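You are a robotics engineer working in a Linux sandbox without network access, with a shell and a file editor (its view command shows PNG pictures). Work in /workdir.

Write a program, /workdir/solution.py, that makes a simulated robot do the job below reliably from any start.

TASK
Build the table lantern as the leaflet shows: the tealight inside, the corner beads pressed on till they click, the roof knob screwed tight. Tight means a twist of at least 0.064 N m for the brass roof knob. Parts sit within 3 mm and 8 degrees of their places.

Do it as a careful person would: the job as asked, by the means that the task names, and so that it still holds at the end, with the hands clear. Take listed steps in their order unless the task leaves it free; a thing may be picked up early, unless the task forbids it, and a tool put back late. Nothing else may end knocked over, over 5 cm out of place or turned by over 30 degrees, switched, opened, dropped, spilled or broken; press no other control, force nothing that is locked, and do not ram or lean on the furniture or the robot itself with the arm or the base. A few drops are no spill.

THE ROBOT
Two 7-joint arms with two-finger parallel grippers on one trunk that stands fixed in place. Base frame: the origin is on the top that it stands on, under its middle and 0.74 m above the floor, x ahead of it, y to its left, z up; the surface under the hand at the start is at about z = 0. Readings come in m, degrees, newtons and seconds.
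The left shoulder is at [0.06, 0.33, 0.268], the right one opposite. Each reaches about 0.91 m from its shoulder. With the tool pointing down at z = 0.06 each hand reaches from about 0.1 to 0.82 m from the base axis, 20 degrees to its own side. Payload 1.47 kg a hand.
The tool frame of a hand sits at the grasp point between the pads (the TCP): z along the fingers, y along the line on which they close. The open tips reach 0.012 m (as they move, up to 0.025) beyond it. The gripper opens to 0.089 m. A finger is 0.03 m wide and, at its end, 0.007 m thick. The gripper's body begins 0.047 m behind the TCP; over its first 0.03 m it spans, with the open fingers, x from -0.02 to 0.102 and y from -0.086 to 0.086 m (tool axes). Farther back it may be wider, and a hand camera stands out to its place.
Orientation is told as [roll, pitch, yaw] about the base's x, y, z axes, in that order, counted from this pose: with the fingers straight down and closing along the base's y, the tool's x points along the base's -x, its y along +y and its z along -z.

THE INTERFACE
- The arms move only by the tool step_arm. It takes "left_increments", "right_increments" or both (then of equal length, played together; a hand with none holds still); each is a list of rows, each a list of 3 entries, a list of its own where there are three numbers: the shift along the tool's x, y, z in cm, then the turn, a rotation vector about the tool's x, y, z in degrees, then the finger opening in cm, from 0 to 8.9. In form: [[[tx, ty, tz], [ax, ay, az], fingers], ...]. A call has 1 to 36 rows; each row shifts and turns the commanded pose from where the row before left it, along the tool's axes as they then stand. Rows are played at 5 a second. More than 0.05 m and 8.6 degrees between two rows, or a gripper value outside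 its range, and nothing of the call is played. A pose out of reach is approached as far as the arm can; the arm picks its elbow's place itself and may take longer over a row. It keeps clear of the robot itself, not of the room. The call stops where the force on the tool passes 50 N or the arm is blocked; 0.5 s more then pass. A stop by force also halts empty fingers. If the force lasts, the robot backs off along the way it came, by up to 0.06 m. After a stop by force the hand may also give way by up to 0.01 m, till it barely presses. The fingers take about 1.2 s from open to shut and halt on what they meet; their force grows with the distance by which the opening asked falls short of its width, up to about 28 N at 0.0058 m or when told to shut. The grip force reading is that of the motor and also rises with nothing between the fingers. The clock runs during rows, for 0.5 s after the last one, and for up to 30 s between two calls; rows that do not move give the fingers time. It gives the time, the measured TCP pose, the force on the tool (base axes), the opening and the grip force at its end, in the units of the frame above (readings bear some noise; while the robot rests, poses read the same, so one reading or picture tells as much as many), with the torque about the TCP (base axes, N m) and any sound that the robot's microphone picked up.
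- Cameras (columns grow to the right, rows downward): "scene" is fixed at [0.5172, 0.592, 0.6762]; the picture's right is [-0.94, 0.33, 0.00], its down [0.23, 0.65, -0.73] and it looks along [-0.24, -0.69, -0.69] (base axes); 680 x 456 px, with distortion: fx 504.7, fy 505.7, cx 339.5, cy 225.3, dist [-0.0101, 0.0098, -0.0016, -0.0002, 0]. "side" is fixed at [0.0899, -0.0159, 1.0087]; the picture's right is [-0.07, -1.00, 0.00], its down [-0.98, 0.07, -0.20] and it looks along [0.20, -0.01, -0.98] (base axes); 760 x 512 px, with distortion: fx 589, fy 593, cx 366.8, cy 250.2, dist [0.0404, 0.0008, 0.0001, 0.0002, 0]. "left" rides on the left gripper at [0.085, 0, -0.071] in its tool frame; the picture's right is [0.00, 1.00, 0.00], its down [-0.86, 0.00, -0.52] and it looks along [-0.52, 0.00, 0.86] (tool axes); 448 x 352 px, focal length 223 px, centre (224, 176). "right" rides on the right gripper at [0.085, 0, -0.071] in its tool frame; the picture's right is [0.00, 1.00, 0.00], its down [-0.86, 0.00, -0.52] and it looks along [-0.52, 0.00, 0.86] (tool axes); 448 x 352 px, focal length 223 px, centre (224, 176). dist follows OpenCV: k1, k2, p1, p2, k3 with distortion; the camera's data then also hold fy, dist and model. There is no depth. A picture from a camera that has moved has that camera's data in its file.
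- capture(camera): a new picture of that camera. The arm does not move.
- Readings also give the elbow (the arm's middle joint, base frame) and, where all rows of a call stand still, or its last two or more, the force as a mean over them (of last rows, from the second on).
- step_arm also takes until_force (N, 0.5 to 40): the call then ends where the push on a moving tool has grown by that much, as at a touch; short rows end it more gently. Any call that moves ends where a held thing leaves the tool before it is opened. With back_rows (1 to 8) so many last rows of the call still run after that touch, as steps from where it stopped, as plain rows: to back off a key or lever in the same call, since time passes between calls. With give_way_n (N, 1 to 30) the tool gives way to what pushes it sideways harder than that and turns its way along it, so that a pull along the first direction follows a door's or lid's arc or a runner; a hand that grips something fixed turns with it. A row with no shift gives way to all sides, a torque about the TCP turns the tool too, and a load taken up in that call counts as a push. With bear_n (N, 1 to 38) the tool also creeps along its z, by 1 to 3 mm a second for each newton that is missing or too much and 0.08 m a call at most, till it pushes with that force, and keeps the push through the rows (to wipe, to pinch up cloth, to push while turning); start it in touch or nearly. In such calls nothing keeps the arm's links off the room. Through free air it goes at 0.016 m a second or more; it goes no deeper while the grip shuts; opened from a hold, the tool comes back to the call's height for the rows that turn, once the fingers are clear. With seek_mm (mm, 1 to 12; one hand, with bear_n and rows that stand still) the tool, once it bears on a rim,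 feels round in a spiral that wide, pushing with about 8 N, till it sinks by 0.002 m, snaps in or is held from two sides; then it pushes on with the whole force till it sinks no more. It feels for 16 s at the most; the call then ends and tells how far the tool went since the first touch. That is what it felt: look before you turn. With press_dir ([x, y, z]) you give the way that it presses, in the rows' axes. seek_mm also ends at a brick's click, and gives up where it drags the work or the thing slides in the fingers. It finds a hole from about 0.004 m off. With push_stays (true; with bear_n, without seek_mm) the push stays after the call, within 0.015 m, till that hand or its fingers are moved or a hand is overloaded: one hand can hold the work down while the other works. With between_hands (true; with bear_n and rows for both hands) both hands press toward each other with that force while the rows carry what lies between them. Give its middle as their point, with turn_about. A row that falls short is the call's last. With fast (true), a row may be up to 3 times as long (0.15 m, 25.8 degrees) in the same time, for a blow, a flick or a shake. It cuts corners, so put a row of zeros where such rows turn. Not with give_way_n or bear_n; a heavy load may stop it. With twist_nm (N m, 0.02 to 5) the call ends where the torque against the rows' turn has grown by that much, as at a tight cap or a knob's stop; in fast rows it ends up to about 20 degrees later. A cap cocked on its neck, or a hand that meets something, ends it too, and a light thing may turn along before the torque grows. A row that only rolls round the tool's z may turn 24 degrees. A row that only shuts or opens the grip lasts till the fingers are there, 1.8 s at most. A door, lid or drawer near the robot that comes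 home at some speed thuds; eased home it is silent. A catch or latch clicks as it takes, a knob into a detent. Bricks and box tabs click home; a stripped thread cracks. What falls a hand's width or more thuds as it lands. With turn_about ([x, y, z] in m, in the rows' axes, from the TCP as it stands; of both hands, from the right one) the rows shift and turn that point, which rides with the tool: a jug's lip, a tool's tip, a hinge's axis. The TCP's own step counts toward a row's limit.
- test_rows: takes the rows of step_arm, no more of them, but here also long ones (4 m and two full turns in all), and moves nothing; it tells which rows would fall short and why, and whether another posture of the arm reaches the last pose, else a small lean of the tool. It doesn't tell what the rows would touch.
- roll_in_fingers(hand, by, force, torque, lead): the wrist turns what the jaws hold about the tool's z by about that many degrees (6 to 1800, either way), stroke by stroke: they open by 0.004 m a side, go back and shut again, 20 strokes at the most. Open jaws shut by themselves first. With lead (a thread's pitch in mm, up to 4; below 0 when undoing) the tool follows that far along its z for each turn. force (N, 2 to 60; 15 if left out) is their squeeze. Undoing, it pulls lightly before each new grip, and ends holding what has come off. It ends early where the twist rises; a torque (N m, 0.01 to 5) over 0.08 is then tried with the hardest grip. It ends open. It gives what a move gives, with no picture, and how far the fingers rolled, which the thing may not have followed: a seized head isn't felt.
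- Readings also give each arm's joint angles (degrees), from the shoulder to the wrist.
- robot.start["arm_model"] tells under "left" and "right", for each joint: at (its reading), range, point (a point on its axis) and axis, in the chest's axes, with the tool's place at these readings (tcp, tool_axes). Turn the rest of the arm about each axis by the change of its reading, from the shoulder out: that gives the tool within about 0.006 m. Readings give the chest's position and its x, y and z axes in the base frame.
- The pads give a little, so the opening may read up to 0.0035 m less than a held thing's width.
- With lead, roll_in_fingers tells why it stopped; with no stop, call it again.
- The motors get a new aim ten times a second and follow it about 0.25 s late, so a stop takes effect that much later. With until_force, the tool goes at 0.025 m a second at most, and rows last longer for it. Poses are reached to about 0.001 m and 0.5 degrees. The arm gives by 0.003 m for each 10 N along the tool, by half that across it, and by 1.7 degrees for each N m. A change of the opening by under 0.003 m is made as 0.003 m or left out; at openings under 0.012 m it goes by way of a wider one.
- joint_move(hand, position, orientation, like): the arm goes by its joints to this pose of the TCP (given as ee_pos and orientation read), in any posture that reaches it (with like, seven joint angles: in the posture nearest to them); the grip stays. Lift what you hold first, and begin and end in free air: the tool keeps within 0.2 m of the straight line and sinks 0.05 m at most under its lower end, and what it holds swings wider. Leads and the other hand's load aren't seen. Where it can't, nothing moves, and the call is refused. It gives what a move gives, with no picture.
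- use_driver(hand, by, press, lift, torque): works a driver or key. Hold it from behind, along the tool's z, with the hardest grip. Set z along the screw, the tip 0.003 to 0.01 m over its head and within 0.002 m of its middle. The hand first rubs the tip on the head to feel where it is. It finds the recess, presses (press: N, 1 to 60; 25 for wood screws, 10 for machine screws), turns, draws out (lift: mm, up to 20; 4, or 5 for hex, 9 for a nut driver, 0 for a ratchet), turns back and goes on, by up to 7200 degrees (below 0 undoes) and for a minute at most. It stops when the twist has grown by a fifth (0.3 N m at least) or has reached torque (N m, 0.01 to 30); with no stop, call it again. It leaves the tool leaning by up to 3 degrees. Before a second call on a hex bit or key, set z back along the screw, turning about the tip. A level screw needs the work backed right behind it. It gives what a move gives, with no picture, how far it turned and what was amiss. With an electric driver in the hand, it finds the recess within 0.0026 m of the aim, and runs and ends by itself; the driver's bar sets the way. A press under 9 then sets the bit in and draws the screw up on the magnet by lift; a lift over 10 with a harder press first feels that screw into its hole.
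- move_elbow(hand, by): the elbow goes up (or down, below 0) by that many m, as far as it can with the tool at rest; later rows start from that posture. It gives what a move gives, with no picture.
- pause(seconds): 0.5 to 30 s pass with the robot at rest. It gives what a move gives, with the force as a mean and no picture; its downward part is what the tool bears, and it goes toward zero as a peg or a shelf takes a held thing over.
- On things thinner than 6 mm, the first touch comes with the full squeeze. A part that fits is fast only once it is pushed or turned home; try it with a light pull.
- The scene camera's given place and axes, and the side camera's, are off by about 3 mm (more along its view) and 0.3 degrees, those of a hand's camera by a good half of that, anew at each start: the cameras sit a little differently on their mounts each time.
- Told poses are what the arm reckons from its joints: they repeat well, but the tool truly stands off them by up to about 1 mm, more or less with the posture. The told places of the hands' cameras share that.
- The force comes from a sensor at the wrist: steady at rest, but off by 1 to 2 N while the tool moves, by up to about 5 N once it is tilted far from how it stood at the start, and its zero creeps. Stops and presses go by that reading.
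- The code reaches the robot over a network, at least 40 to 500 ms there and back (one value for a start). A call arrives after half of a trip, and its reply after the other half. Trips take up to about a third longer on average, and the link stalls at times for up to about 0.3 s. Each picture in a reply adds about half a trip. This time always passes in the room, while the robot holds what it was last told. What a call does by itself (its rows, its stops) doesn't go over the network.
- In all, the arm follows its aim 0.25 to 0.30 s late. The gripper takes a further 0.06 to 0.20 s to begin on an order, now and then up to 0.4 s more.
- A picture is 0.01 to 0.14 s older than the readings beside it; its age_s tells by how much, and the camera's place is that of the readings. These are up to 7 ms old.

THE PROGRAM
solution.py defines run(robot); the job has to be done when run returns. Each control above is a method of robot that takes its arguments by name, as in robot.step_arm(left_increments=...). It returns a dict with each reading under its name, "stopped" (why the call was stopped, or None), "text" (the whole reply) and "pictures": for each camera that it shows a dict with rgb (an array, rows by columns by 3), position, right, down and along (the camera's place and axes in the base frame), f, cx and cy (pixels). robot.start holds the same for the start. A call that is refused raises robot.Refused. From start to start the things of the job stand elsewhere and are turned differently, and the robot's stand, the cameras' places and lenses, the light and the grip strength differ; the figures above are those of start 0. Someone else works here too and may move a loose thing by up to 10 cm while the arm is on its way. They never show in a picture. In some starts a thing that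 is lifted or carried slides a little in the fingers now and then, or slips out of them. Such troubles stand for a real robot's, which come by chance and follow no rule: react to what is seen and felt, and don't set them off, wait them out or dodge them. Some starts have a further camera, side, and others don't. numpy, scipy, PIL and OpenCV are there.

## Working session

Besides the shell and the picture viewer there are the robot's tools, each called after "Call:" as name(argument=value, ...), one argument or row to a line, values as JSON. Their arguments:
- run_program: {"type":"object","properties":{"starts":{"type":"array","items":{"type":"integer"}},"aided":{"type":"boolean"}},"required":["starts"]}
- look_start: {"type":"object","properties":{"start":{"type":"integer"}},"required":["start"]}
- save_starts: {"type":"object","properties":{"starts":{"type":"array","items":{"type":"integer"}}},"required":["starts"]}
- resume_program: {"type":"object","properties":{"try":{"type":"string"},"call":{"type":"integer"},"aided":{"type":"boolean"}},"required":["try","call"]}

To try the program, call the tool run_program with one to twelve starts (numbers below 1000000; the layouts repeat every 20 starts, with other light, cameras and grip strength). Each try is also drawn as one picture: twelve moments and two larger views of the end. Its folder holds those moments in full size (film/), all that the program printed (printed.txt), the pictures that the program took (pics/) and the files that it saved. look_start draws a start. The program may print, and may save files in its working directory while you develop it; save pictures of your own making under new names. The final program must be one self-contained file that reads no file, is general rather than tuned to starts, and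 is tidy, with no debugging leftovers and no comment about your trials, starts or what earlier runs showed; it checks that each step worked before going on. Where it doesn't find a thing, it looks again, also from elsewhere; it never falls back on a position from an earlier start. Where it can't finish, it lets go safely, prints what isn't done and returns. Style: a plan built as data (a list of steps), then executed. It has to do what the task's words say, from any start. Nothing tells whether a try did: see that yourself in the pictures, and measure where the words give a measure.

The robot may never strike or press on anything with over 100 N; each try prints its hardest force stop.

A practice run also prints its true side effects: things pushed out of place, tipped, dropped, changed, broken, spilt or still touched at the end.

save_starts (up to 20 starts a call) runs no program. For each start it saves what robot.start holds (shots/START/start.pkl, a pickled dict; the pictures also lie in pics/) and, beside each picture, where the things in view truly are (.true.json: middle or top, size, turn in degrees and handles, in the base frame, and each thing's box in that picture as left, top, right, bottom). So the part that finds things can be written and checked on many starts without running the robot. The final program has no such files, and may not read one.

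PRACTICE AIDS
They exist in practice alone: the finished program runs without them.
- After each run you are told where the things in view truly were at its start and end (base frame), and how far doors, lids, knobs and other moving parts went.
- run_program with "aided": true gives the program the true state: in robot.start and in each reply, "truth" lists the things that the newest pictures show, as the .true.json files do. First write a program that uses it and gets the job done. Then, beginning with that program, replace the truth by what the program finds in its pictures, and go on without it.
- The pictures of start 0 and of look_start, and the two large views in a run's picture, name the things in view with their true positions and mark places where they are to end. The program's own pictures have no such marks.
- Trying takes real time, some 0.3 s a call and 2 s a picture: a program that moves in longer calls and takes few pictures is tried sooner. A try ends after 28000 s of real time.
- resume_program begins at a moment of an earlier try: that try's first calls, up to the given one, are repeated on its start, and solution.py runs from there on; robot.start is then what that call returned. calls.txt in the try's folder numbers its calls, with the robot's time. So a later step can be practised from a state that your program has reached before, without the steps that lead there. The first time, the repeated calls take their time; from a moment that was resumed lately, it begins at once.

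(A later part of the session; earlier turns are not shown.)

```bash
cd /workdir && ls && wc -l src/*.py
```

```text
att.py
dbg.py
dev.py
drops.pkl
ds.py
e1.py
e10.py
e11.py
e12.py
e13.py
e14.py
e15.py
e16.py
e2.py
e3.py
e4.py
e5.py
e6.py
e7.py
e8.py
e9.py
ed.py
ed1.py
geo.py
hs.py
lg.sh
lib0.py
loc_035.pkl
loc_036.pkl
loc_037.pkl
m1.py
m1b.py
m1c.py
mk.sh
mkloc.py
mkx.sh
mont.py
o1.txt
o2.txt
pics
pv.py
q.sh
qq.sh
runs
shots
solution.py
src
src_032
src_035
src_038
start0
t.py
t1.py
t10.py
t11.py
t12.py
t13.py
t14.py
t15.py
t16.py
t17.py
t18.py
t19.py
t2.py
t20.py
t21.py
t22.py
t23.py
t24.py
t25.py
t26.py
t27.py
t28.py
t29.py
t3.py
t30.py
t31.py
t32.py
t33.py
t34.py
t35.py
t36.py
t37.py
t38.py
t4.py
t40.py
t41.py
t42.py
t43.py
t44.py
t45.py
t5.py
t6.py
t7.py
t8.py
t9.py
tl.sh
tr.py
v
vis.py
x0.py
x1.py
x2.py
x3.py
x4.py
  203 src/a_base.py
  141 src/b_hand.py
  226 src/c_view.py
  227 src/d_parts.py
  150 src/e_find.py
  241 src/f_bench.py
  681 src/g_job.py
 1869 total
```

```bash
cd /workdir && cat src/a_base.py src/b_hand.py
```

```text
"""Builds the table lantern as its leaflet shows.

Lengths are in millimetres and angles in degrees, in the robot's base frame.
"""
import contextlib
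import copy
import functools
import itertools
from collections.abc import Callable
from dataclasses import dataclass, replace

import cv2
import numpy as np
from scipy.spatial.transform import Rotation

# ---------------------------------------------------------------- geometry

UP = np.array([0.0, 0.0, 1.0])
TOOL_DOWN = np.diag([-1.0, 1.0, -1.0])


class Trouble(Exception):
    """A step did not work out as planned."""


class Missing(Trouble):
    """A part is not where it was."""

    def __init__(self, part):
        super().__init__(f"the {part.kind.name} is not where it was")
        self.part = part


class Crowded(Trouble):
    """No hand can get at any of some parts."""

    def __init__(self, parts):
        super().__init__(f"the {parts[0].kind.name} is out of reach")
        self.parts = parts


class GiveUp(Trouble):
    """Trying again will not help."""


def vec(*values):
    return np.array(values, float)


def norm(v):
    return float(np.linalg.norm(v))


def least(options):
    """The option whose first entry, its cost, is the least."""
    return min(options, key=lambda option: option[0])


def lattice(xs, ys, zs):
    return np.stack(np.meshgrid(xs, ys, zs), -1).reshape(-1, 3).astype(float)


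def rot(turn):
    """The rotation matrix of a rotation vector."""
    return cv2.Rodrigues(np.radians(np.asarray(turn, float)))[0]


def turn_of(R):
    """The rotation vector of a rotation matrix that turns by less than half a turn."""
    sine = vec(R[2, 1] - R[1, 2], R[0, 2] - R[2, 0], R[1, 0] - R[0, 1]) / 2
    return sine / max(norm(sine), 1e-12) * np.degrees(np.arctan2(norm(sine), (np.trace(R) - 1) / 2))


def rz(angle):
    c, s = np.cos(np.radians(angle)), np.sin(np.radians(angle))
    return np.array([[c, -s, 0], [s, c, 0], [0, 0, 1]])


def heading(v):
    return float(np.degrees(np.arctan2(v[1], v[0])))


def wrap(angle, period=360):
    return (angle + period / 2) % period - period / 2


class Pose:
    """A place p and axes R; a @ b chains two poses."""

    def __init__(self, p=(0, 0, 0), R=None):
        self.p = np.array(p, float)
        self.R = np.eye(3) if R is None else R

    def __matmul__(self, other):
        return Pose(self.at(other.p), self.R @ other.R)

    def at(self, points):
        return np.asarray(points, float) @ self.R.T + self.p

    def inverse(self):
        return Pose(-self.R.T @ self.p, self.R.T)

    def shifted(self, by):
        return Pose(self.p + by, self.R)

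    def at_height(self, z):
        return Pose((self.p[0], self.p[1], z), self.R)

    def nudged(self, six):
        """Shifted along and turned about its own axes."""
        return self @ Pose(six[:3], rot(six[3:]))

    def near(self, other, shift, turn):
        cosine = (np.trace(self.R.T @ other.R) - 1) / 2
        return norm(self.p - other.p) <= shift and cosine >= np.cos(np.radians(turn))

    @property
    def yaw(self):
        return heading(self.R[:, 1]) - 90

    @property
    def lean(self):
        return np.degrees(np.arccos(np.clip(self.R[2, 2], -1, 1)))


def upright(x, y, z=0.0, yaw=0.0):
    return Pose((x, y, z), rz(yaw))


def tool_down(x, y, z, yaw):
    return Pose((x, y, z), rz(yaw) @ TOOL_DOWN)


# A solid is an array of boxes; each box is its middle, its three axes and its half sizes.

def box(xs, ys, zs):
    ends = np.array([xs, ys, zs], float)
    return np.vstack([ends.mean(1), np.eye(3), abs(ends[:, 1] - ends[:, 0]) / 2])[None]


def column(radius, zs):
    slab = box((-.97 * radius, .97 * radius), (-.45 * radius, .45 * radius), zs)
    return around(slab, 4, 45)


def placed(rows, pose):
    """Boxes or edges taken to a pose: the first row is a point, all but the last are directions."""
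    rows = rows.copy()
    rows[:, :-1] = rows[:, :-1] @ pose.R.T
    rows[:, 0] += pose.p
    return rows


def around(rows, count=4, step=90):
    return np.concatenate([placed(rows, upright(0, 0, 0, step * k)) for k in range(count)])


def points_in(block, steps):
    return block[0] + (steps * block[4]) @ block[1:4]


def corners(block):
    return points_in(block, lattice((-1, 1), (-1, 1), (-1, 1)))


def heights(solid):
    """How low and how high each box reaches."""
    reach = (abs(solid[:, 1:4, 2]) * solid[:, 4]).sum(1)
    return solid[:, 0, 2] - reach, solid[:, 0, 2] + reach


def gap(solid, other):
    """The gap between two solids, below zero where they overlap."""
    a, b = np.broadcast_arrays(solid[:, None], other[None])
    ways = np.cross(a[:, :, 1:4, None], b[:, :, None, 1:4]).reshape(*a.shape[:2], 9, 3)
    ways = np.concatenate([a[:, :, 1:4], b[:, :, 1:4], ways], 2)
    length = np.linalg.norm(ways, axis=3)
    apart = abs(ways @ (b - a)[:, :, 0, :, None])
    for c in (a, b):
        apart -= abs(ways @ c[:, :, 1:4].swapaxes(2, 3)) @ c[:, :, 4, :, None]
    return np.where(length > .01, apart[..., 0] / np.maximum(length, .01), -np.inf).max(2).min(initial=np.inf)


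def grown(solid, by):
    solid = solid.copy()
    solid[:, 4] += by
    return solid


def inside(points, solid):
    local = np.einsum("bij,pbj->pbi", solid[:, 1:4], points[:, None] - solid[:, 0])
    return (abs(local) < solid[:, 4]).all(2).any(1)


def hidden(points, eye, solid):
    """Which points the solid hides from the eye."""
    axes, half = solid[:, 1:4], solid[:, 4]
    start = np.einsum("bij,bj->bi", axes, eye - solid[:, 0])
    way = np.einsum("bij,pj->pbi", axes, points - eye) + 1e-9
    a, b = (-half - start) / way, (half - start) / way
    enter, leave = np.minimum(a, b).max(2), np.maximum(a, b).min(2)
    short_of_point = 1 - 3 / np.linalg.norm(points - eye, axis=1)[:, None]
    return ((enter < leave) & (leave > 0) & (enter < short_of_point)).any(1)


# ---------------------------------------------------------------- the hands

OPEN, PAD, CAMERA = 88.9, 18.0, vec(85, 0, -71)
ROW_SHIFT, ROW_TURN, MOST_ROWS = 48.0, 8.3, 36
SCATTER, TRUST = vec(.7, .7, .7, .4, .4, .4), vec(.25, .25, .25, .08, .08, .08)
SHOULDER_Z, TOOL_LENGTH, WRIST_OFFSET, SPAN = 268.0, 247.0, 76.0, (114.0, 641.0)


def tilt_of(tool):
    return 180 - tool.lean


def tip_reach(opening):
    """How far the finger tips reach beyond the TCP; they swing forward as they close."""
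    return np.sqrt(55.0 ** 2 - ((opening - 18) / 2) ** 2) - 30


def fingers(opening):
    tip, half = tip_reach(opening), opening / 2
    return around(np.concatenate([box((-16, 16), (half, half + 7.5), (tip - 22, tip)),
                                  box((-16, 16), (half, half + 14), (tip - 42, tip - 22)),
                                  box((-18, 18), (max(half - 8, .7 * half), half + 28), (tip - 58, tip - 42)),
                                  box((-18, 18), (.6 * half, .25 * opening + 65), (-85, tip - 58))]), 2, 180)


def gripper(opening):
    """The gripper with its camera as a solid in the tool's frame."""
    return np.concatenate([fingers(opening),
                           box((-24, 24), (-52, 52), (-85, -47)),
                           box((-36, 36), (-55, 55), (-130, -85)),
                           box((-45, 45), (-55, 55), (-300, -130)),
                           box((-62, -35), (-18, 18), (-122, -80)),
                           box((68, 103), (-20, 20), (-110, -58))])


@functools.cache
def hull(opening):
    """Points just outside the gripper's corners."""
    return np.concatenate([corners(block) for block in grown(gripper(opening), 4)])


class Hand:
    """One arm with its gripper and camera. Its aim is the pose that was last commanded."""

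    def __init__(self, robot, side):
        self.robot, self.side = robot, side
        self.sign = 1 if side == "left" else -1
        self.shoulder = vec(60, 330 * self.sign, SHOULDER_Z)
        self.mount, self.calibrated, self.heard, self.held = np.zeros(6), False, "", None
        self.barred = []    # poses that have turned out to be beyond it
        self.read(robot.start)
        self.aim, self.grip = self.pose, min(self.width, OPEN)

    def read(self, reply):
        roll, pitch, yaw = reply[self.side + "_orientation"]
        self.pose = Pose(1000 * np.array(reply[self.side + "_ee_pos"]),
                         rz(yaw) @ rot((0, pitch, 0)) @ rot((roll, 0, 0)) @ TOOL_DOWN)
        self.width = 1000 * reply[self.side + "_width"]
        self.twist = reply[self.side + "_ft_torque"][2]
        self.joints = reply[self.side + "_joint angles"]
        self.elbow = 1000 * np.array(reply[self.side + "_elbow"])
        self.heard += str(reply.get("heard", ""))
        self.reply = reply

    def wrist(self, pose):
        """The angle of the last joint at a pose, with the elbow straight up."""
        return wrap(self.sign * (pose.yaw - heading(pose.p - self.shoulder)) - 180)

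    def margin(self, pose):
        """How far a pose lies within the arm's reach."""
        axis = pose.R[:, 2]
        out = pose.p - TOOL_LENGTH * axis - self.shoulder
        across = out - axis * (out @ axis)
        span = norm(out - WRIST_OFFSET * across / norm(across))
        beside_shoulder = norm((pose.p - 200 * axis - self.shoulder)[:2])
        return min(span - SPAN[0], SPAN[1] - span, beside_shoulder - 172)

    def polar(self, pose, wrist):
        """A pose as numbers that blend into a path round the shoulder, short of the wrist's stop."""
        out = pose.p - self.shoulder
        yaw = heading(out) + self.sign * (wrist + 180)
        return np.r_[norm(out[:2]), heading(out), out[2], yaw, turn_of(rz(-yaw) @ pose.R @ TOOL_DOWN)]

    def from_polar(self, radius, bearing, height, yaw, *tilt):
        return Pose(self.shoulder + rz(bearing) @ (radius, 0, height), rz(yaw) @ rot(tilt) @ TOOL_DOWN)

    def path(self, way, shift=ROW_SHIFT):
        """The poses, one to a row, that lead from the aim through those of a way."""
        wrist = self.joints[6] + wrap(self.wrist(self.aim) - self.joints[6])
        a, poses = self.polar(self.aim, wrist), []
        for pose in way:
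            turn = wrap(self.wrist(pose) - wrist)
            wrist = wrist + turn if abs(turn) < 20 else self.wrist(pose)
            b = self.polar(pose, wrist)
            length = norm((b - a)[:3] * (1, np.radians(max(a[0], b[0])), 1))
            count = int(np.ceil(max(1, length / shift, (abs(b[3] - a[3]) + norm((b - a)[4:])) / ROW_TURN)))
            poses += [self.from_polar(*c) for c in np.linspace(a, b, count + 1)[1:]]
            a = b
        return poses

    def rows(self, poses):
        steps = [a.inverse() @ b for a, b in zip([self.aim] + poses, poses)]
        return [[(step.p / 10).tolist(), np.round(turn_of(step.R), 6).tolist(), self.grip / 10] for step in steps]

    def reaches(self, way):
        poses = self.path(way)
        rows = self.rows(poses[::-1 - len(poses) // MOST_ROWS][::-1])
        return "every row is in reach" in self.robot.test_rows(**{self.side + "_increments": rows})["text"]

    def move(self, *way, grip=None, shift=ROW_SHIFT, rest=0, **options):
        """Goes through the poses; gives why the arm stopped early, or None."""
        self.grip = self.grip if grip is None else float(np.clip(grip, 0, OPEN))
        poses = self.path(way or [self.aim], shift)
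        poses += poses[-1:] * rest
        if "until_force" in options:    # a tilted tool feels its own weight as it moves
            options["until_force"] += tilt_of(self.aim) / 6
        rows, stopped = self.rows(poses), None
        while rows and not stopped:
            self.read(self.robot.step_arm(**{self.side + "_increments": rows[:MOST_ROWS]}, **options))
            rows, stopped = rows[MOST_ROWS:], self.reply["stopped"]
        aim = poses[-1]
        if stopped:
            aim = min(self.path(way or [self.aim], .3), key=lambda pose: norm(pose.p - self.pose.p))
        if aim.near(self.pose, 10, 10):
            miss = aim.inverse() @ self.pose
            miss = np.r_[miss.p, turn_of(miss.R)]
            self.aim = aim.nudged(miss - np.clip(miss, -SCATTER, SCATTER) * (1 - TRUST * bool(way)))
        else:
            self.aim = self.pose
        return stopped

    def do(self, control, **arguments):
        """Uses one of the robot's own controls on this hand; gives why it stopped."""
        self.read(getattr(self.robot, control)(hand=self.side, **arguments))
        self.aim = self.pose
        return self.reply["stopped"]

    def look(self):
        return View(self, self.robot.capture(camera=self.side)["pictures"][self.side])
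```

```bash
cd /workdir && cat src/c_view.py src/d_parts.py
```

```text
# ---------------------------------------------------------------- measuring by edges

# An edge sample is a point, its direction with the thing's inside to the left, and a tint:
# the mix of red, green and blue in which the inside is the brighter. A mix that sums to 0 is a hue, in light or shade.
ANY, REDDER, YELLOWER, WHITER = (0, 0, 0), (1, 0, 0), (0, 0, -1), (.5, 0, .5)
BRASSY, COPPERY, LESS_GREEN = (1, 0, -1), (1, -1, 0), (2, -3, 1)


def line(a, b, tint, step=3.0):
    a, b = vec(*a), vec(*b)
    count = max(2, int(norm(b - a) / step))
    points = a + (np.arange(count)[:, None] + .5) / count * (b - a)
    return np.stack(np.broadcast_arrays(points, (b - a) / norm(b - a), vec(*tint)), 1)


def ring(middle, radius, tint, count=24, axes=np.eye(3)):
    angles = np.arange(count) * 2 * np.pi / count
    out = np.stack([np.cos(angles), np.sin(angles), 0 * angles], 1)
    return np.stack(np.broadcast_arrays(vec(*middle) + radius * out @ axes.T,
                                        np.cross(UP, out) @ axes.T, vec(*tint)), 1)


def square(half, z, tint, trim=1.0, step=3.0):
    return around(line((half, trim - half, z), (half, half - trim, z), tint, step))


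def hole(edges):
    return edges * vec(1, -1, 1)[:, None]


def flanks(eye, x, y, radius, zs, tint, step=4.0):
    """The two sides of an upright cylinder as the eye sees it."""
    across = rz(heading(eye - (x, y, 0)))[:, 1] * radius
    low, high = vec(x, y, zs[0]), vec(x, y, zs[1])
    return np.concatenate([line(low + across, high + across, tint, step),
                           line(high - across, low - across, tint, step)])


def drum(eye, radius, height, tint):
    """The outline of an upright cylinder as the eye sees it."""
    top, foot = ring((0, 0, height), radius, tint, 40), ring((0, 0, 0), radius, tint, 40)
    return np.where(foot[:, :1] @ eye[:, None] > radius ** 2, foot, top)


def outline(eye, block, tint, step=3.0):
    """The edges of a box that stand out against what lies behind it."""
    middle, half, edges = block[0, 0], block[0, 4], []
    for k in range(3):
        along, first, second = np.roll(np.eye(3), -k, 0)
        for a, b in ((first, second), (second, -first), (-first, -second), (-second, first)):
            corner = middle + (a + b) * half
            facing = [(eye - corner) @ side > 0 for side in (a, b)]
            if facing[0] != facing[1]:
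                reach = along * (half - 1) * (1 if facing[0] else -1)
                edges.append(line(corner - reach, corner + reach, tint, step))
    return np.concatenate(edges)


def ball(eye, middle, radius, tint):
    """The outline of a ball as the eye sees it."""
    toward = (eye - middle) / norm(eye - middle)
    across = rz(heading(toward))[:, 1]
    return ring(middle, radius * (1 + .5 * (radius / norm(eye - middle)) ** 2), tint, 28,
                np.stack([across, np.cross(toward, across), toward], 1))


# Hue, saturation and brightness, once the table's felt has set the white balance.
COLOURS = {"felt": ((72, 160), (.1, .34), (50, 225)),
           "wood": ((28, 70), (.07, .78), (135, 999)),
           "white": ((-60, 300), (0, .22), (160, 999)),
           "copper": ((14, 33), (.5, 1), (70, 999)),
           "brass": ((30, 58), (.45, 1), (50, 999)),
           "red": ((-20, 14), (.55, 1), (50, 999)),
           "yellow": ((37, 62), (.44, 1), (90, 999)),
           "green": ((72, 150), (.24, 1), (45, 999)),
           "blue": ((200, 250), (.25, 1), (45, 999)),
           "any": ((-60, 300), (0, 1), (0, 9999))}
FELT, FELT_CHROMA = vec(128, 150, 123), 42
TABLE = lattice(np.arange(-40, 720, 4), np.arange(-680, 440, 4), 0)


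def bits_of(colours):
    return sum(1 << list(COLOURS).index(name) for name in set(colours.split()))


class View:
    """A picture of a hand's camera."""

    def __init__(self, hand, picture):
        self.hand = hand
        self.image = picture["rgb"].astype(np.float32)
        u, _, v = np.linalg.svd(np.array([picture["right"], picture["down"], picture["along"]]).T)
        self.told = Pose(1000 * np.array(picture["position"]), u @ v)
        self.focal, self.middle = picture["f"], vec(picture["cx"] - .5, picture["cy"] - .5)
        self.tool = hand.pose
        self.fingers = placed(fingers(hand.width), hand.pose)

    def colours(self):
        """For each pixel one bit per colour; no bit on the border and on the gripper."""
        image = cv2.GaussianBlur(self.image, (3, 3), .6) + 1
        shown = np.zeros(image.shape[:2], np.uint8)
        shown[1:-18, 1:-1] = 1
        for block in self.fingers:
            cv2.fillConvexPoly(shown, cv2.convexHull(np.int32(self.pixels(corners(block)) + .5)), 0)
        spots = self.spots(TABLE)
        table = np.vstack([image[spots][shown[spots] > 0], FELT])
        greenness = table[:, 1] / table[:, 0]
        felt = np.median(table[greenness >= np.percentile(greenness, 60)], 0)
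        hsv = cv2.cvtColor(np.float32(image * FELT / felt), cv2.COLOR_RGB2HSV)
        hsv[..., 0] = (hsv[..., 0] + 60) % 360 - 60
        bits = sum(((hsv >= np.transpose(limits)[0]) & (hsv <= np.transpose(limits)[1])).all(2) << bit
                   for bit, limits in enumerate(COLOURS.values()))
        felt = bits & bits_of("felt")
        bits = np.where(felt & (hsv[..., 1] * hsv[..., 2] < FELT_CHROMA), bits_of("felt any"), bits - felt)
        glare = bits_of("wood white any") + bits_of("yellow") * ((image[..., 1] > 245) & (image[..., 1] > image[..., 2] + 50))
        return np.where(np.median(image, 2) > 235, glare | bits & bits_of("yellow"), bits) * shown

    @property
    def camera(self):
        return self.told.nudged(self.hand.mount)

    def pixels(self, points, camera=None):
        seen = (camera or self.camera).inverse().at(points)
        return self.middle + self.focal * seen[..., :2] / np.maximum(seen[..., 2:], 1)

    def spots(self, points):
        """The rows and columns of the pixels nearest to the points."""
        pixels = np.clip(self.pixels(points) + .5, 0, vec(*self.image.shape[1::-1]) - 1).astype(int)
        return pixels[..., 1], pixels[..., 0]

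    def samples(self, points):
        """The picture's red, green and blue at rows of points."""
        return cv2.remap(self.image, self.pixels(points).astype(np.float32), None, cv2.INTER_LINEAR)

    def shows(self, points, colours):
        """Which points the picture shows in one of the colours, and which it shows at all."""
        bits = self.colours[self.spots(points)]
        return bits & bits_of(colours) > 0, bits > 0

    def sees(self, points, blinds=None):
        """Which points are in the picture and not behind the fingers or the blinds."""
        pixels = self.pixels(points)
        inside = ((pixels > 3) & (pixels < vec(*self.image.shape[1::-1]) - (4, 18))).all(1)
        solid = self.fingers if blinds is None else np.concatenate([self.fingers, blinds])
        return inside & ~hidden(points, self.camera.p, solid)

    def covered(self, solid):
        """Which pixels show the solid."""
        rows, columns = self.image.shape[:2]
        rays = (lattice(np.arange(1.5, columns, 4), np.arange(1.5, rows, 4), self.focal) - (*self.middle, 0)) * 4
        return hidden(self.camera.at(rays), self.camera.p, solid).reshape(rows // 4, -1).repeat(4, 0).repeat(4, 1)

    def match(self, edges, reach):
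        """For each sample the nearest strong edge: its pixel, its normal and its strength."""
        pixels = self.pixels(edges[:, 0])
        along = self.pixels(edges[:, 0] + .1 * edges[:, 1]) - pixels
        along /= np.linalg.norm(along, axis=1)[:, None] + 1e-12
        out = along[:, ::-1] * (-1, 1)
        steps = np.arange(-reach - 1, reach + 1.01, .25)
        grid = (pixels[:, None, None] + steps[:, None, None] * out[:, None, None]
                + vec(-.8, 0, .8)[:, None] * along[:, None, None]).reshape(len(edges), -1, 2)
        profile = cv2.remap(self.image, grid.astype(np.float32), None, cv2.INTER_CUBIC,
                            borderMode=cv2.BORDER_REPLICATE).reshape(len(edges), -1, 3, 3).mean(2)
        hue, tint, steps = profile / (profile.sum(2, keepdims=True) + 30), edges[:, 2], steps[3:-3]
        fall = profile[:, :-6] - profile[:, 6:]
        right_hue = np.einsum("psc,pc->ps", hue[:, :-6] - hue[:, 6:], tint) + ~tint.any(1)[:, None]
        right_hue = np.clip(15 * cv2.dilate(right_hue, np.ones((1, 7))) - .2, 0, 1)
        strength = np.where(tint.sum(1)[:, None], np.einsum("psc,pc->ps", fall, tint),
                            .7 * np.linalg.norm(fall, axis=2) * right_hue)
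        before, here, after = strength[:, :-2], strength[:, 1:-1], strength[:, 2:]
        peaks = np.where((here >= before) & (here > after), here, 0)
        best = np.arange(len(edges)), np.argmax(peaks * np.exp(-.5 * (steps[1:-1] / reach) ** 2), 1)
        bend = np.minimum(before[best] - 2 * here[best] + after[best], -1e-6)
        offset = steps[1:-1][best[1]] + np.clip((before[best] - after[best]) / bend / 8, -.25, .25)
        return pixels + offset[:, None] * out, out, peaks[best]

    def agreement(self, edges):
        """How clearly the picture has edges right at the samples, from 0 to 1."""
        edges = edges[self.sees(edges[:, 0])]
        return np.sqrt(np.minimum(self.match(edges, 2)[2] / 40, 1)).mean() if len(edges) else 0


def fit(edges_for, pose, views, spread, reaches=(4, 3, 2, 1.5), blinds=None, mount_spread=0):
    """Lays a thing's edges on the pictures.

    Gives its pose and the share of its visible edges that are where they belong. With a
    mount_spread it also learns how the camera sits on the hand.
    """
    spread = np.r_[spread, mount_spread * vec(1, 1, 1, .1, .1, .1), .3]
    free = np.flatnonzero(spread)
    hand, x, share = views[0].hand, np.zeros(13), 0.0
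    mounts = {view.hand: view.hand.mount for view in views}
    for reach in reaches:
        now, matches, visible = pose.nudged(x[:6]), [], 0
        for view in views:
            edges = edges_for(now.inverse().at(view.camera.p))
            edges = edges[view.sees(now.at(edges[:, 0]), blinds)]
            visible += len(edges)
            if len(edges):
                pixels, out, strength = view.match(placed(edges, now), reach)
                found = strength > 8
                matches.append((view, edges[found], pixels[found], out[found]))
        if sum(len(match[1]) for match in matches) < 8:
            share = 0.0
            break

        def misses(x):
            at = pose.nudged(x[:6])
            return np.concatenate([
                ((view.pixels(at.at(edges[:, 0]), view.told.nudged(mounts[view.hand] + x[6:12])) - pixels) * out).sum(1)
                + x[12] for view, edges, pixels, out in matches])

        for _ in range(3):
            miss = misses(x)
            slope = np.stack([(misses(x + 1e-3 * np.eye(13)[k]) - miss) / 1e-3 for k in free], 1)
            weight = 2 / (1 + (4 * miss / reach) ** 2) ** 1.5
            prior = 1 / spread[free] ** 2
            x[free] -= np.linalg.solve(slope.T @ (slope * weight[:, None]) + np.diag(prior),
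                                       slope.T @ (weight * miss) + prior * x[free])
        hand.mount = mounts[hand] + x[6:12]
        share = (abs(misses(x)) < .7).sum() / visible
    hand.mount = hand.mount if share > .6 else mounts[hand]
    return pose.nudged(x[:6]), share


# ---------------------------------------------------------------- the parts

# A part's frame lies in the middle of its underside, with z up.
ROD, ROD_TOP, BASE_TOP, POST_TOP, BEAD_HEIGHT = 50.0, 132.0, 18.0, 114.0, 15.0
CORNERS = [(ROD, ROD), (-ROD, ROD), (-ROD, -ROD), (ROD, -ROD)]
SPINS = tuple(lattice(0, 0, (0, 22.5, 45, 67.5)))
TILTS, CROSSWISE = (0, -10, -20, -30, 15, 30, 40), (90, -90, 75, -75, 105, -105, 60, -60, 120, -120)


@dataclass(frozen=True)
class Grip:
    """A way to hold a sort of part."""
    tips: tuple            # where the finger tips go
    width: float           # what they meet there
    opening: float
    play: float            # how far the part can slide before it falls
    turns: tuple = (0,)    # the turns of the tool that will do
    tilts: tuple = TILTS
    inset: float = 0       # how much deeper than usual a tilted tool reaches


@dataclass(eq=False)
class Kind:
    """A sort of part. A sign is points, colours and whether the points show them; the first sign lies on the part."""
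    name: str
    solid: np.ndarray
    edges: Callable
    signs: list
    grip: Grip = None      # the grip in which it is fitted
    spares: tuple = ()     # the grips in which it can be picked up when it has fallen over
    symmetry: float = 0    # the least turn that leaves it the same; 0 for a round part
    rest: float = 0        # how high it stands when it is laid out
    turns: range = range(1)    # the turns at which it is looked for
    stances: tuple = ((0, 0, 0),)   # turns that only a close look tells apart
    alike: tuple = ((0, 0, 0),)     # turns about its middle that keep its rough shape
    motif: tuple = None    # a point of its motif that is plain when the part is upside down
    lean: float = .3       # how far it may lean where it stands
    swing: float = 2       # how much of a swing between the pads a picture can tell
    sunk: float = -1       # how deep it stands in its rack
    vivid: bool = False    # its tint stands out against anything, not just against the felt
    radius: float = 0      # of a ball, which stands on a flat that has the hole in it

    def body(self):
        """Points all through it, out to its corners."""
        return np.vstack([points_in(block, lattice(*[np.linspace(-1, 1, 4)] * 3)) for block in grown(self.solid, -1.5)])

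    def filling(self):
        """Points spread evenly through it."""
        steps = 2 * (np.arange(90)[:, None] * (.755, .414, .570) % 1) - 1
        return np.array([points_in(block, step) for block, step in zip(itertools.cycle(grown(self.solid, -1)), steps)])

    @property
    def middle(self):
        return (self.body.min(0) + self.body.max(0)) / 2

    def turned(self, pose, turn):
        """A pose turned about the part's middle."""
        return pose @ Pose(self.middle, rot(turn)) @ Pose(-self.middle)

    def levelled(self, pose):
        """A pose in which the part nearly lies on a face, made to lie on it."""
        face = np.round(pose.R[2])
        return self.turned(pose, np.degrees(np.cross(face, pose.R[2]))) if norm(face - pose.R[2]) < .03 else pose

    def edges_in_rack(self, eye):
        edges = self.edges(eye)
        return edges[edges[:, 0, 2] > self.sunk]

    def edges_anywhere(self, eye):
        return self.edges(eye) * vec(1, 1, self.vivid)[:, None]

    def edges_at(self, pose):
        return self.edges_in_rack if abs(pose.p[2] - self.rest) < 3 and pose.lean < 10 else self.edges_anywhere


def slab(half, zs):
    return box((-half, half), (-half, half), zs)


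def on_ring(radius, z, count=16):
    return ring((0, 0, z), radius, ANY, count)[:, 0]


def on_disc(radius, z):
    return np.vstack([on_ring(radius, z, 8), on_ring(radius / 2, z, 4)])


def on_square(half, z, step=20):
    return square(half, z, ANY, 0, step)[:, 0]


def base_edges(eye):
    recess = placed(hole(square(10.8, BASE_TOP, REDDER, 2.5)), upright(ROD, ROD))
    rods = [flanks(eye, x, y, 2, (30, ROD_TOP - 6), YELLOWER) for x, y in CORNERS]
    return np.concatenate([square(69, BASE_TOP, REDDER, 7), around(recess),
                           hole(ring((0, 0, BASE_TOP), 23.4, REDDER, 36))] + rods)


def post_edges(eye):
    top = np.concatenate([line((10, a, 100), (10, b, 100), ANY, 1.2) for a, b in ((-9, -3), (3, 9))])
    sides = outline(eye, POST.solid, ANY, 6)
    if eye[2] < 130:
        return sides
    return np.concatenate([around(top), hole(ring((0, 0, 100), 2.4, REDDER, 16)), sides[sides[:, 0, 2] < 99.9]])


def frame_edges(eye):
    return np.concatenate([square(64, 9, REDDER, 6), hole(square(40, 9, REDDER, 4)),
                           around(hole(ring((ROD, ROD, 9), 2.5, REDDER, 12)))])


def roof_edges(eye):
    """An eave shows as an edge only where the slope above it faces the eye."""
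    eaves = around(np.concatenate([line((46.8, -34, 9.3), (46.8, 34, 9.3), COPPERY),
                                   line((45.8, 35.8, 9.3), (35.8, 45.8, 9.3), COPPERY, 2)]))
    slope = .65 * np.cross(eaves[:, 1], UP) + .76 * UP
    return np.concatenate([eaves[((eye - eaves[:, 0]) * slope).sum(1) > 3], ring((0, 0, 51.5), 11.85, ANY)])


def panel(colour, tint, motif):
    def border(x, z):
        return np.vstack([lattice((-x, x), 0, np.linspace(20, 85, 6)), lattice(np.linspace(-30, 30, 6), 0, z)])

    def edges(eye):
        """Seen edge on, only its corners tell where it is, so they count eight times."""
        side = np.copysign(43.5, eye[0])
        every = np.concatenate([outline(eye, pane, tint, 10), line((side, -.5, 95), (side, .5, 95), ANY)])
        return np.repeat(every, np.where(every[:, 1, 1], 8 if abs(eye[1]) < .4 * norm(eye) else 0, 1), 0)

    pane = box((-43.5, 43.5), (-1.5, 1.5), (0, 95))
    spares = (*(Grip((0, 0, z), 87, OPEN, 3, (90,), CROSSWISE, 1) for z in (6, 32)), Grip((0, 0, 12), 3, 30, 20, (0,), CROSSWISE, -20))
    return Kind(colour + " panel", pane, edges, [(border(38, 85), colour, True), (border(52, 105), colour, False)],
                Grip((0, 0, 71), 3, 30, 20), spares, symmetry=180, rest=4, turns=range(0, 180, 6),
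                stances=((0, 0, 0), (4, 0, 0), (-4, 0, 0)), alike=((0, 0, 0), (0, 90, 0)), motif=motif,
                lean=2, sunk=12, vivid=True)


BASE = Kind("base", np.concatenate([slab(69, (0, BASE_TOP)), around(box((48, 52), (48, 52), (0, ROD_TOP)))]),
            base_edges,
            [(lattice((-62, -20, 20, 62), (-62, -20, 20, 62), BASE_TOP), "wood white", True),
             (on_square(77, 14), "felt", True)],
            Grip((ROD, ROD, 72), 4, 30, 0, (0, 45, 90, 135, 180, 225, 270, 315)), symmetry=90, turns=range(0, 90, 5))
DISH = Kind("dish", column(22.5, (0, 14)), lambda eye: drum(eye, 22.5, 14, BRASSY),
            [(on_disc(17, 10), "brass wood white", True), (on_ring(20, 12), "brass", True),
             (on_ring(29, 7), "felt", True)], Grip((0, 0, 6.5), 45, 62, 7), swing=.3)
TEALIGHT = Kind("tealight", column(19, (0, 17)), lambda eye: drum(eye, 19, 17, WHITER),
                [(on_disc(15, 17), "white", True), (on_ring(26, 10), "felt", True)], Grip((0, 0, 11.5), 38, 56, 5), swing=.3)
POST = Kind("post", slab(10, (0, 100)), post_edges,
            [(lattice((-5, 5), (-5, 5), (25, 50, 75, 96)), "wood brass", True),
             (on_square(16, 100, 8), "wood brass", False)],
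            Grip((0, 0, 73), 20, 36, 22, (0, 90, 180, 270)),
            tuple(Grip((0, 0, z), 20, 27, 6, (0, 90), CROSSWISE, 6) for z in (6, 20, 34, 50)),
            symmetry=360, rest=12, stances=SPINS, alike=SPINS)
RED, YELLOW = panel("red", (1, -1, 0), (18, 0, 63)), panel("yellow", (0, 1, -1), (0, 0, 72))
GREEN, BLUE = panel("green", (-1.5, 3, -1.5), (0, 0, 73)), panel("blue", (-.5, -.5, 1), (15, 0, 34))
FRAME = Kind("frame", around(box((40, 64), (-40, 64), (0, 9))), frame_edges,
             [(np.vstack([on_square(46, 9, 30), on_square(58, 9)]), "wood white", True),
              (lattice((-25, 0, 25), (-25, 0, 25), 9), "wood white", False), (on_square(72, 9), "wood white", False)],
             Grip((52, 0, 1.5), 24, 44, 7, (90, 270)), symmetry=90, rest=14, turns=range(0, 90, 5))
BEAD = Kind("bead", column(8, (0, 15)), lambda eye: ball(eye, vec(0, 0, 7), 8.5, LESS_GREEN),
            [(on_disc(5, 7), "white wood", True), (on_ring(13, 7), "felt", True)], Grip((0, 0, 1.5), 16, 32, 6, inset=4),
            swing=0, radius=8.5)
ROOF = Kind("roof", np.concatenate([around(box((-47, 47), (-35, 35), (0, 10)), 2), slab(34, (10, 20)),
                                    slab(23, (20, 30)), column(12, (30, 50)), slab(2, (50, 58))]), roof_edges,
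            [(np.vstack([on_square(39, 12), on_square(25, 25, 25)]), "copper", True), (on_square(55, 7), "felt", True)],
            Grip((0, 0, 37), 24, 44, 12, (0, 30, 60)), symmetry=90, turns=range(0, 90, 6))
KNOB = Kind("knob", column(9.5, (0, 17.5)), lambda eye: ball(eye, vec(0, 0, 8), 9.6, BRASSY),
            [(on_disc(6, 8), "brass", True), (on_ring(15, 8), "felt", True)], Grip((0, 0, 2), 19.5, 36, 6, tilts=(0,), inset=4),
            swing=0, radius=9.6)

# The posts come in a row on a dark board.
PEGS = lattice((-81, -27, 27, 81), 0, POST.rest)
BOARD = box((-104, 104), (-28.5, 28.5), (0, POST.rest))
RACK = Kind("post rack", BOARD,
            lambda eye: np.concatenate([outline(eye, BOARD, ANY, 6)]
                                       + [placed(square(10, 100, REDDER), Pose(peg)) for peg in PEGS]),
            [(np.vstack([PEGS + z * UP for z in (20, 45, 70, 95)]), "wood brass", True),
             (lattice(np.linspace(-98, 98, 9), (-21, 21), POST.rest), "felt wood white", False),
             (np.vstack([lattice(np.linspace(-98, 98, 9), (-35, 35), 6), lattice((-111, 111), (-18, 0, 18), 6)]), "felt", True)],
            symmetry=180, turns=range(0, 180, 4))

# The leaflet leans away from its lower edge.
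LEAN = Pose(R=rot((0, -60, 0)))
LEAFLET = Kind("leaflet", placed(box((0, 297), (-210, 210), (-6, 0)), LEAN),
               lambda eye: placed(outline(LEAN.inverse().at(eye), box((0, 297), (-210, 210), (-1, 0)), WHITER, 10), LEAN),
               [(LEAN.at(np.vstack([lattice(8, np.linspace(-200, 200, 21), 0), lattice((40, 80), (-200, 200), 0)])),
                 "white wood", True), (lattice(-6, np.linspace(-200, 200, 21), 0), "white wood", False),
                (LEAN.at(lattice((10, 30, 50), (-220, 220), 0)), "felt", True)], symmetry=360, turns=range(-12, 13, 2))


@dataclass(eq=False)
class Part:
    kind: Kind
    pose: Pose
    hole: np.ndarray = None    # the way that a ball's hole faces, unless it is underneath

    @property
    def solid(self):
        return placed(self.kind.solid, self.pose)

    def edges(self, eye):
        return placed(self.kind.edges(self.pose.inverse().at(eye)), self.pose)


@dataclass(eq=False)
class Load(Part):
    """A part between the fingers; its pose is in the tool's frame."""
    grip: Grip = None
    taken: Pose = None    # its pose when the fingers shut on it
    ready: bool = True    # it is held so that it can be fitted


def solid_of(parts):
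    return np.concatenate([np.zeros((0, 5, 3))] + [part.solid for part in parts])


def edges_of(parts, among):
    """The edges of some parts of an assembly, without those that later parts cover."""
    def edges(eye):
        each = [part.edges(eye) for part in parts]
        covers = [grown(solid_of(among[among.index(part) + 1:]), 1.5) for part in parts]
        return np.concatenate([own[~inside(own[:, 0], cover)] for own, cover in zip(each, covers)])
    return edges
```

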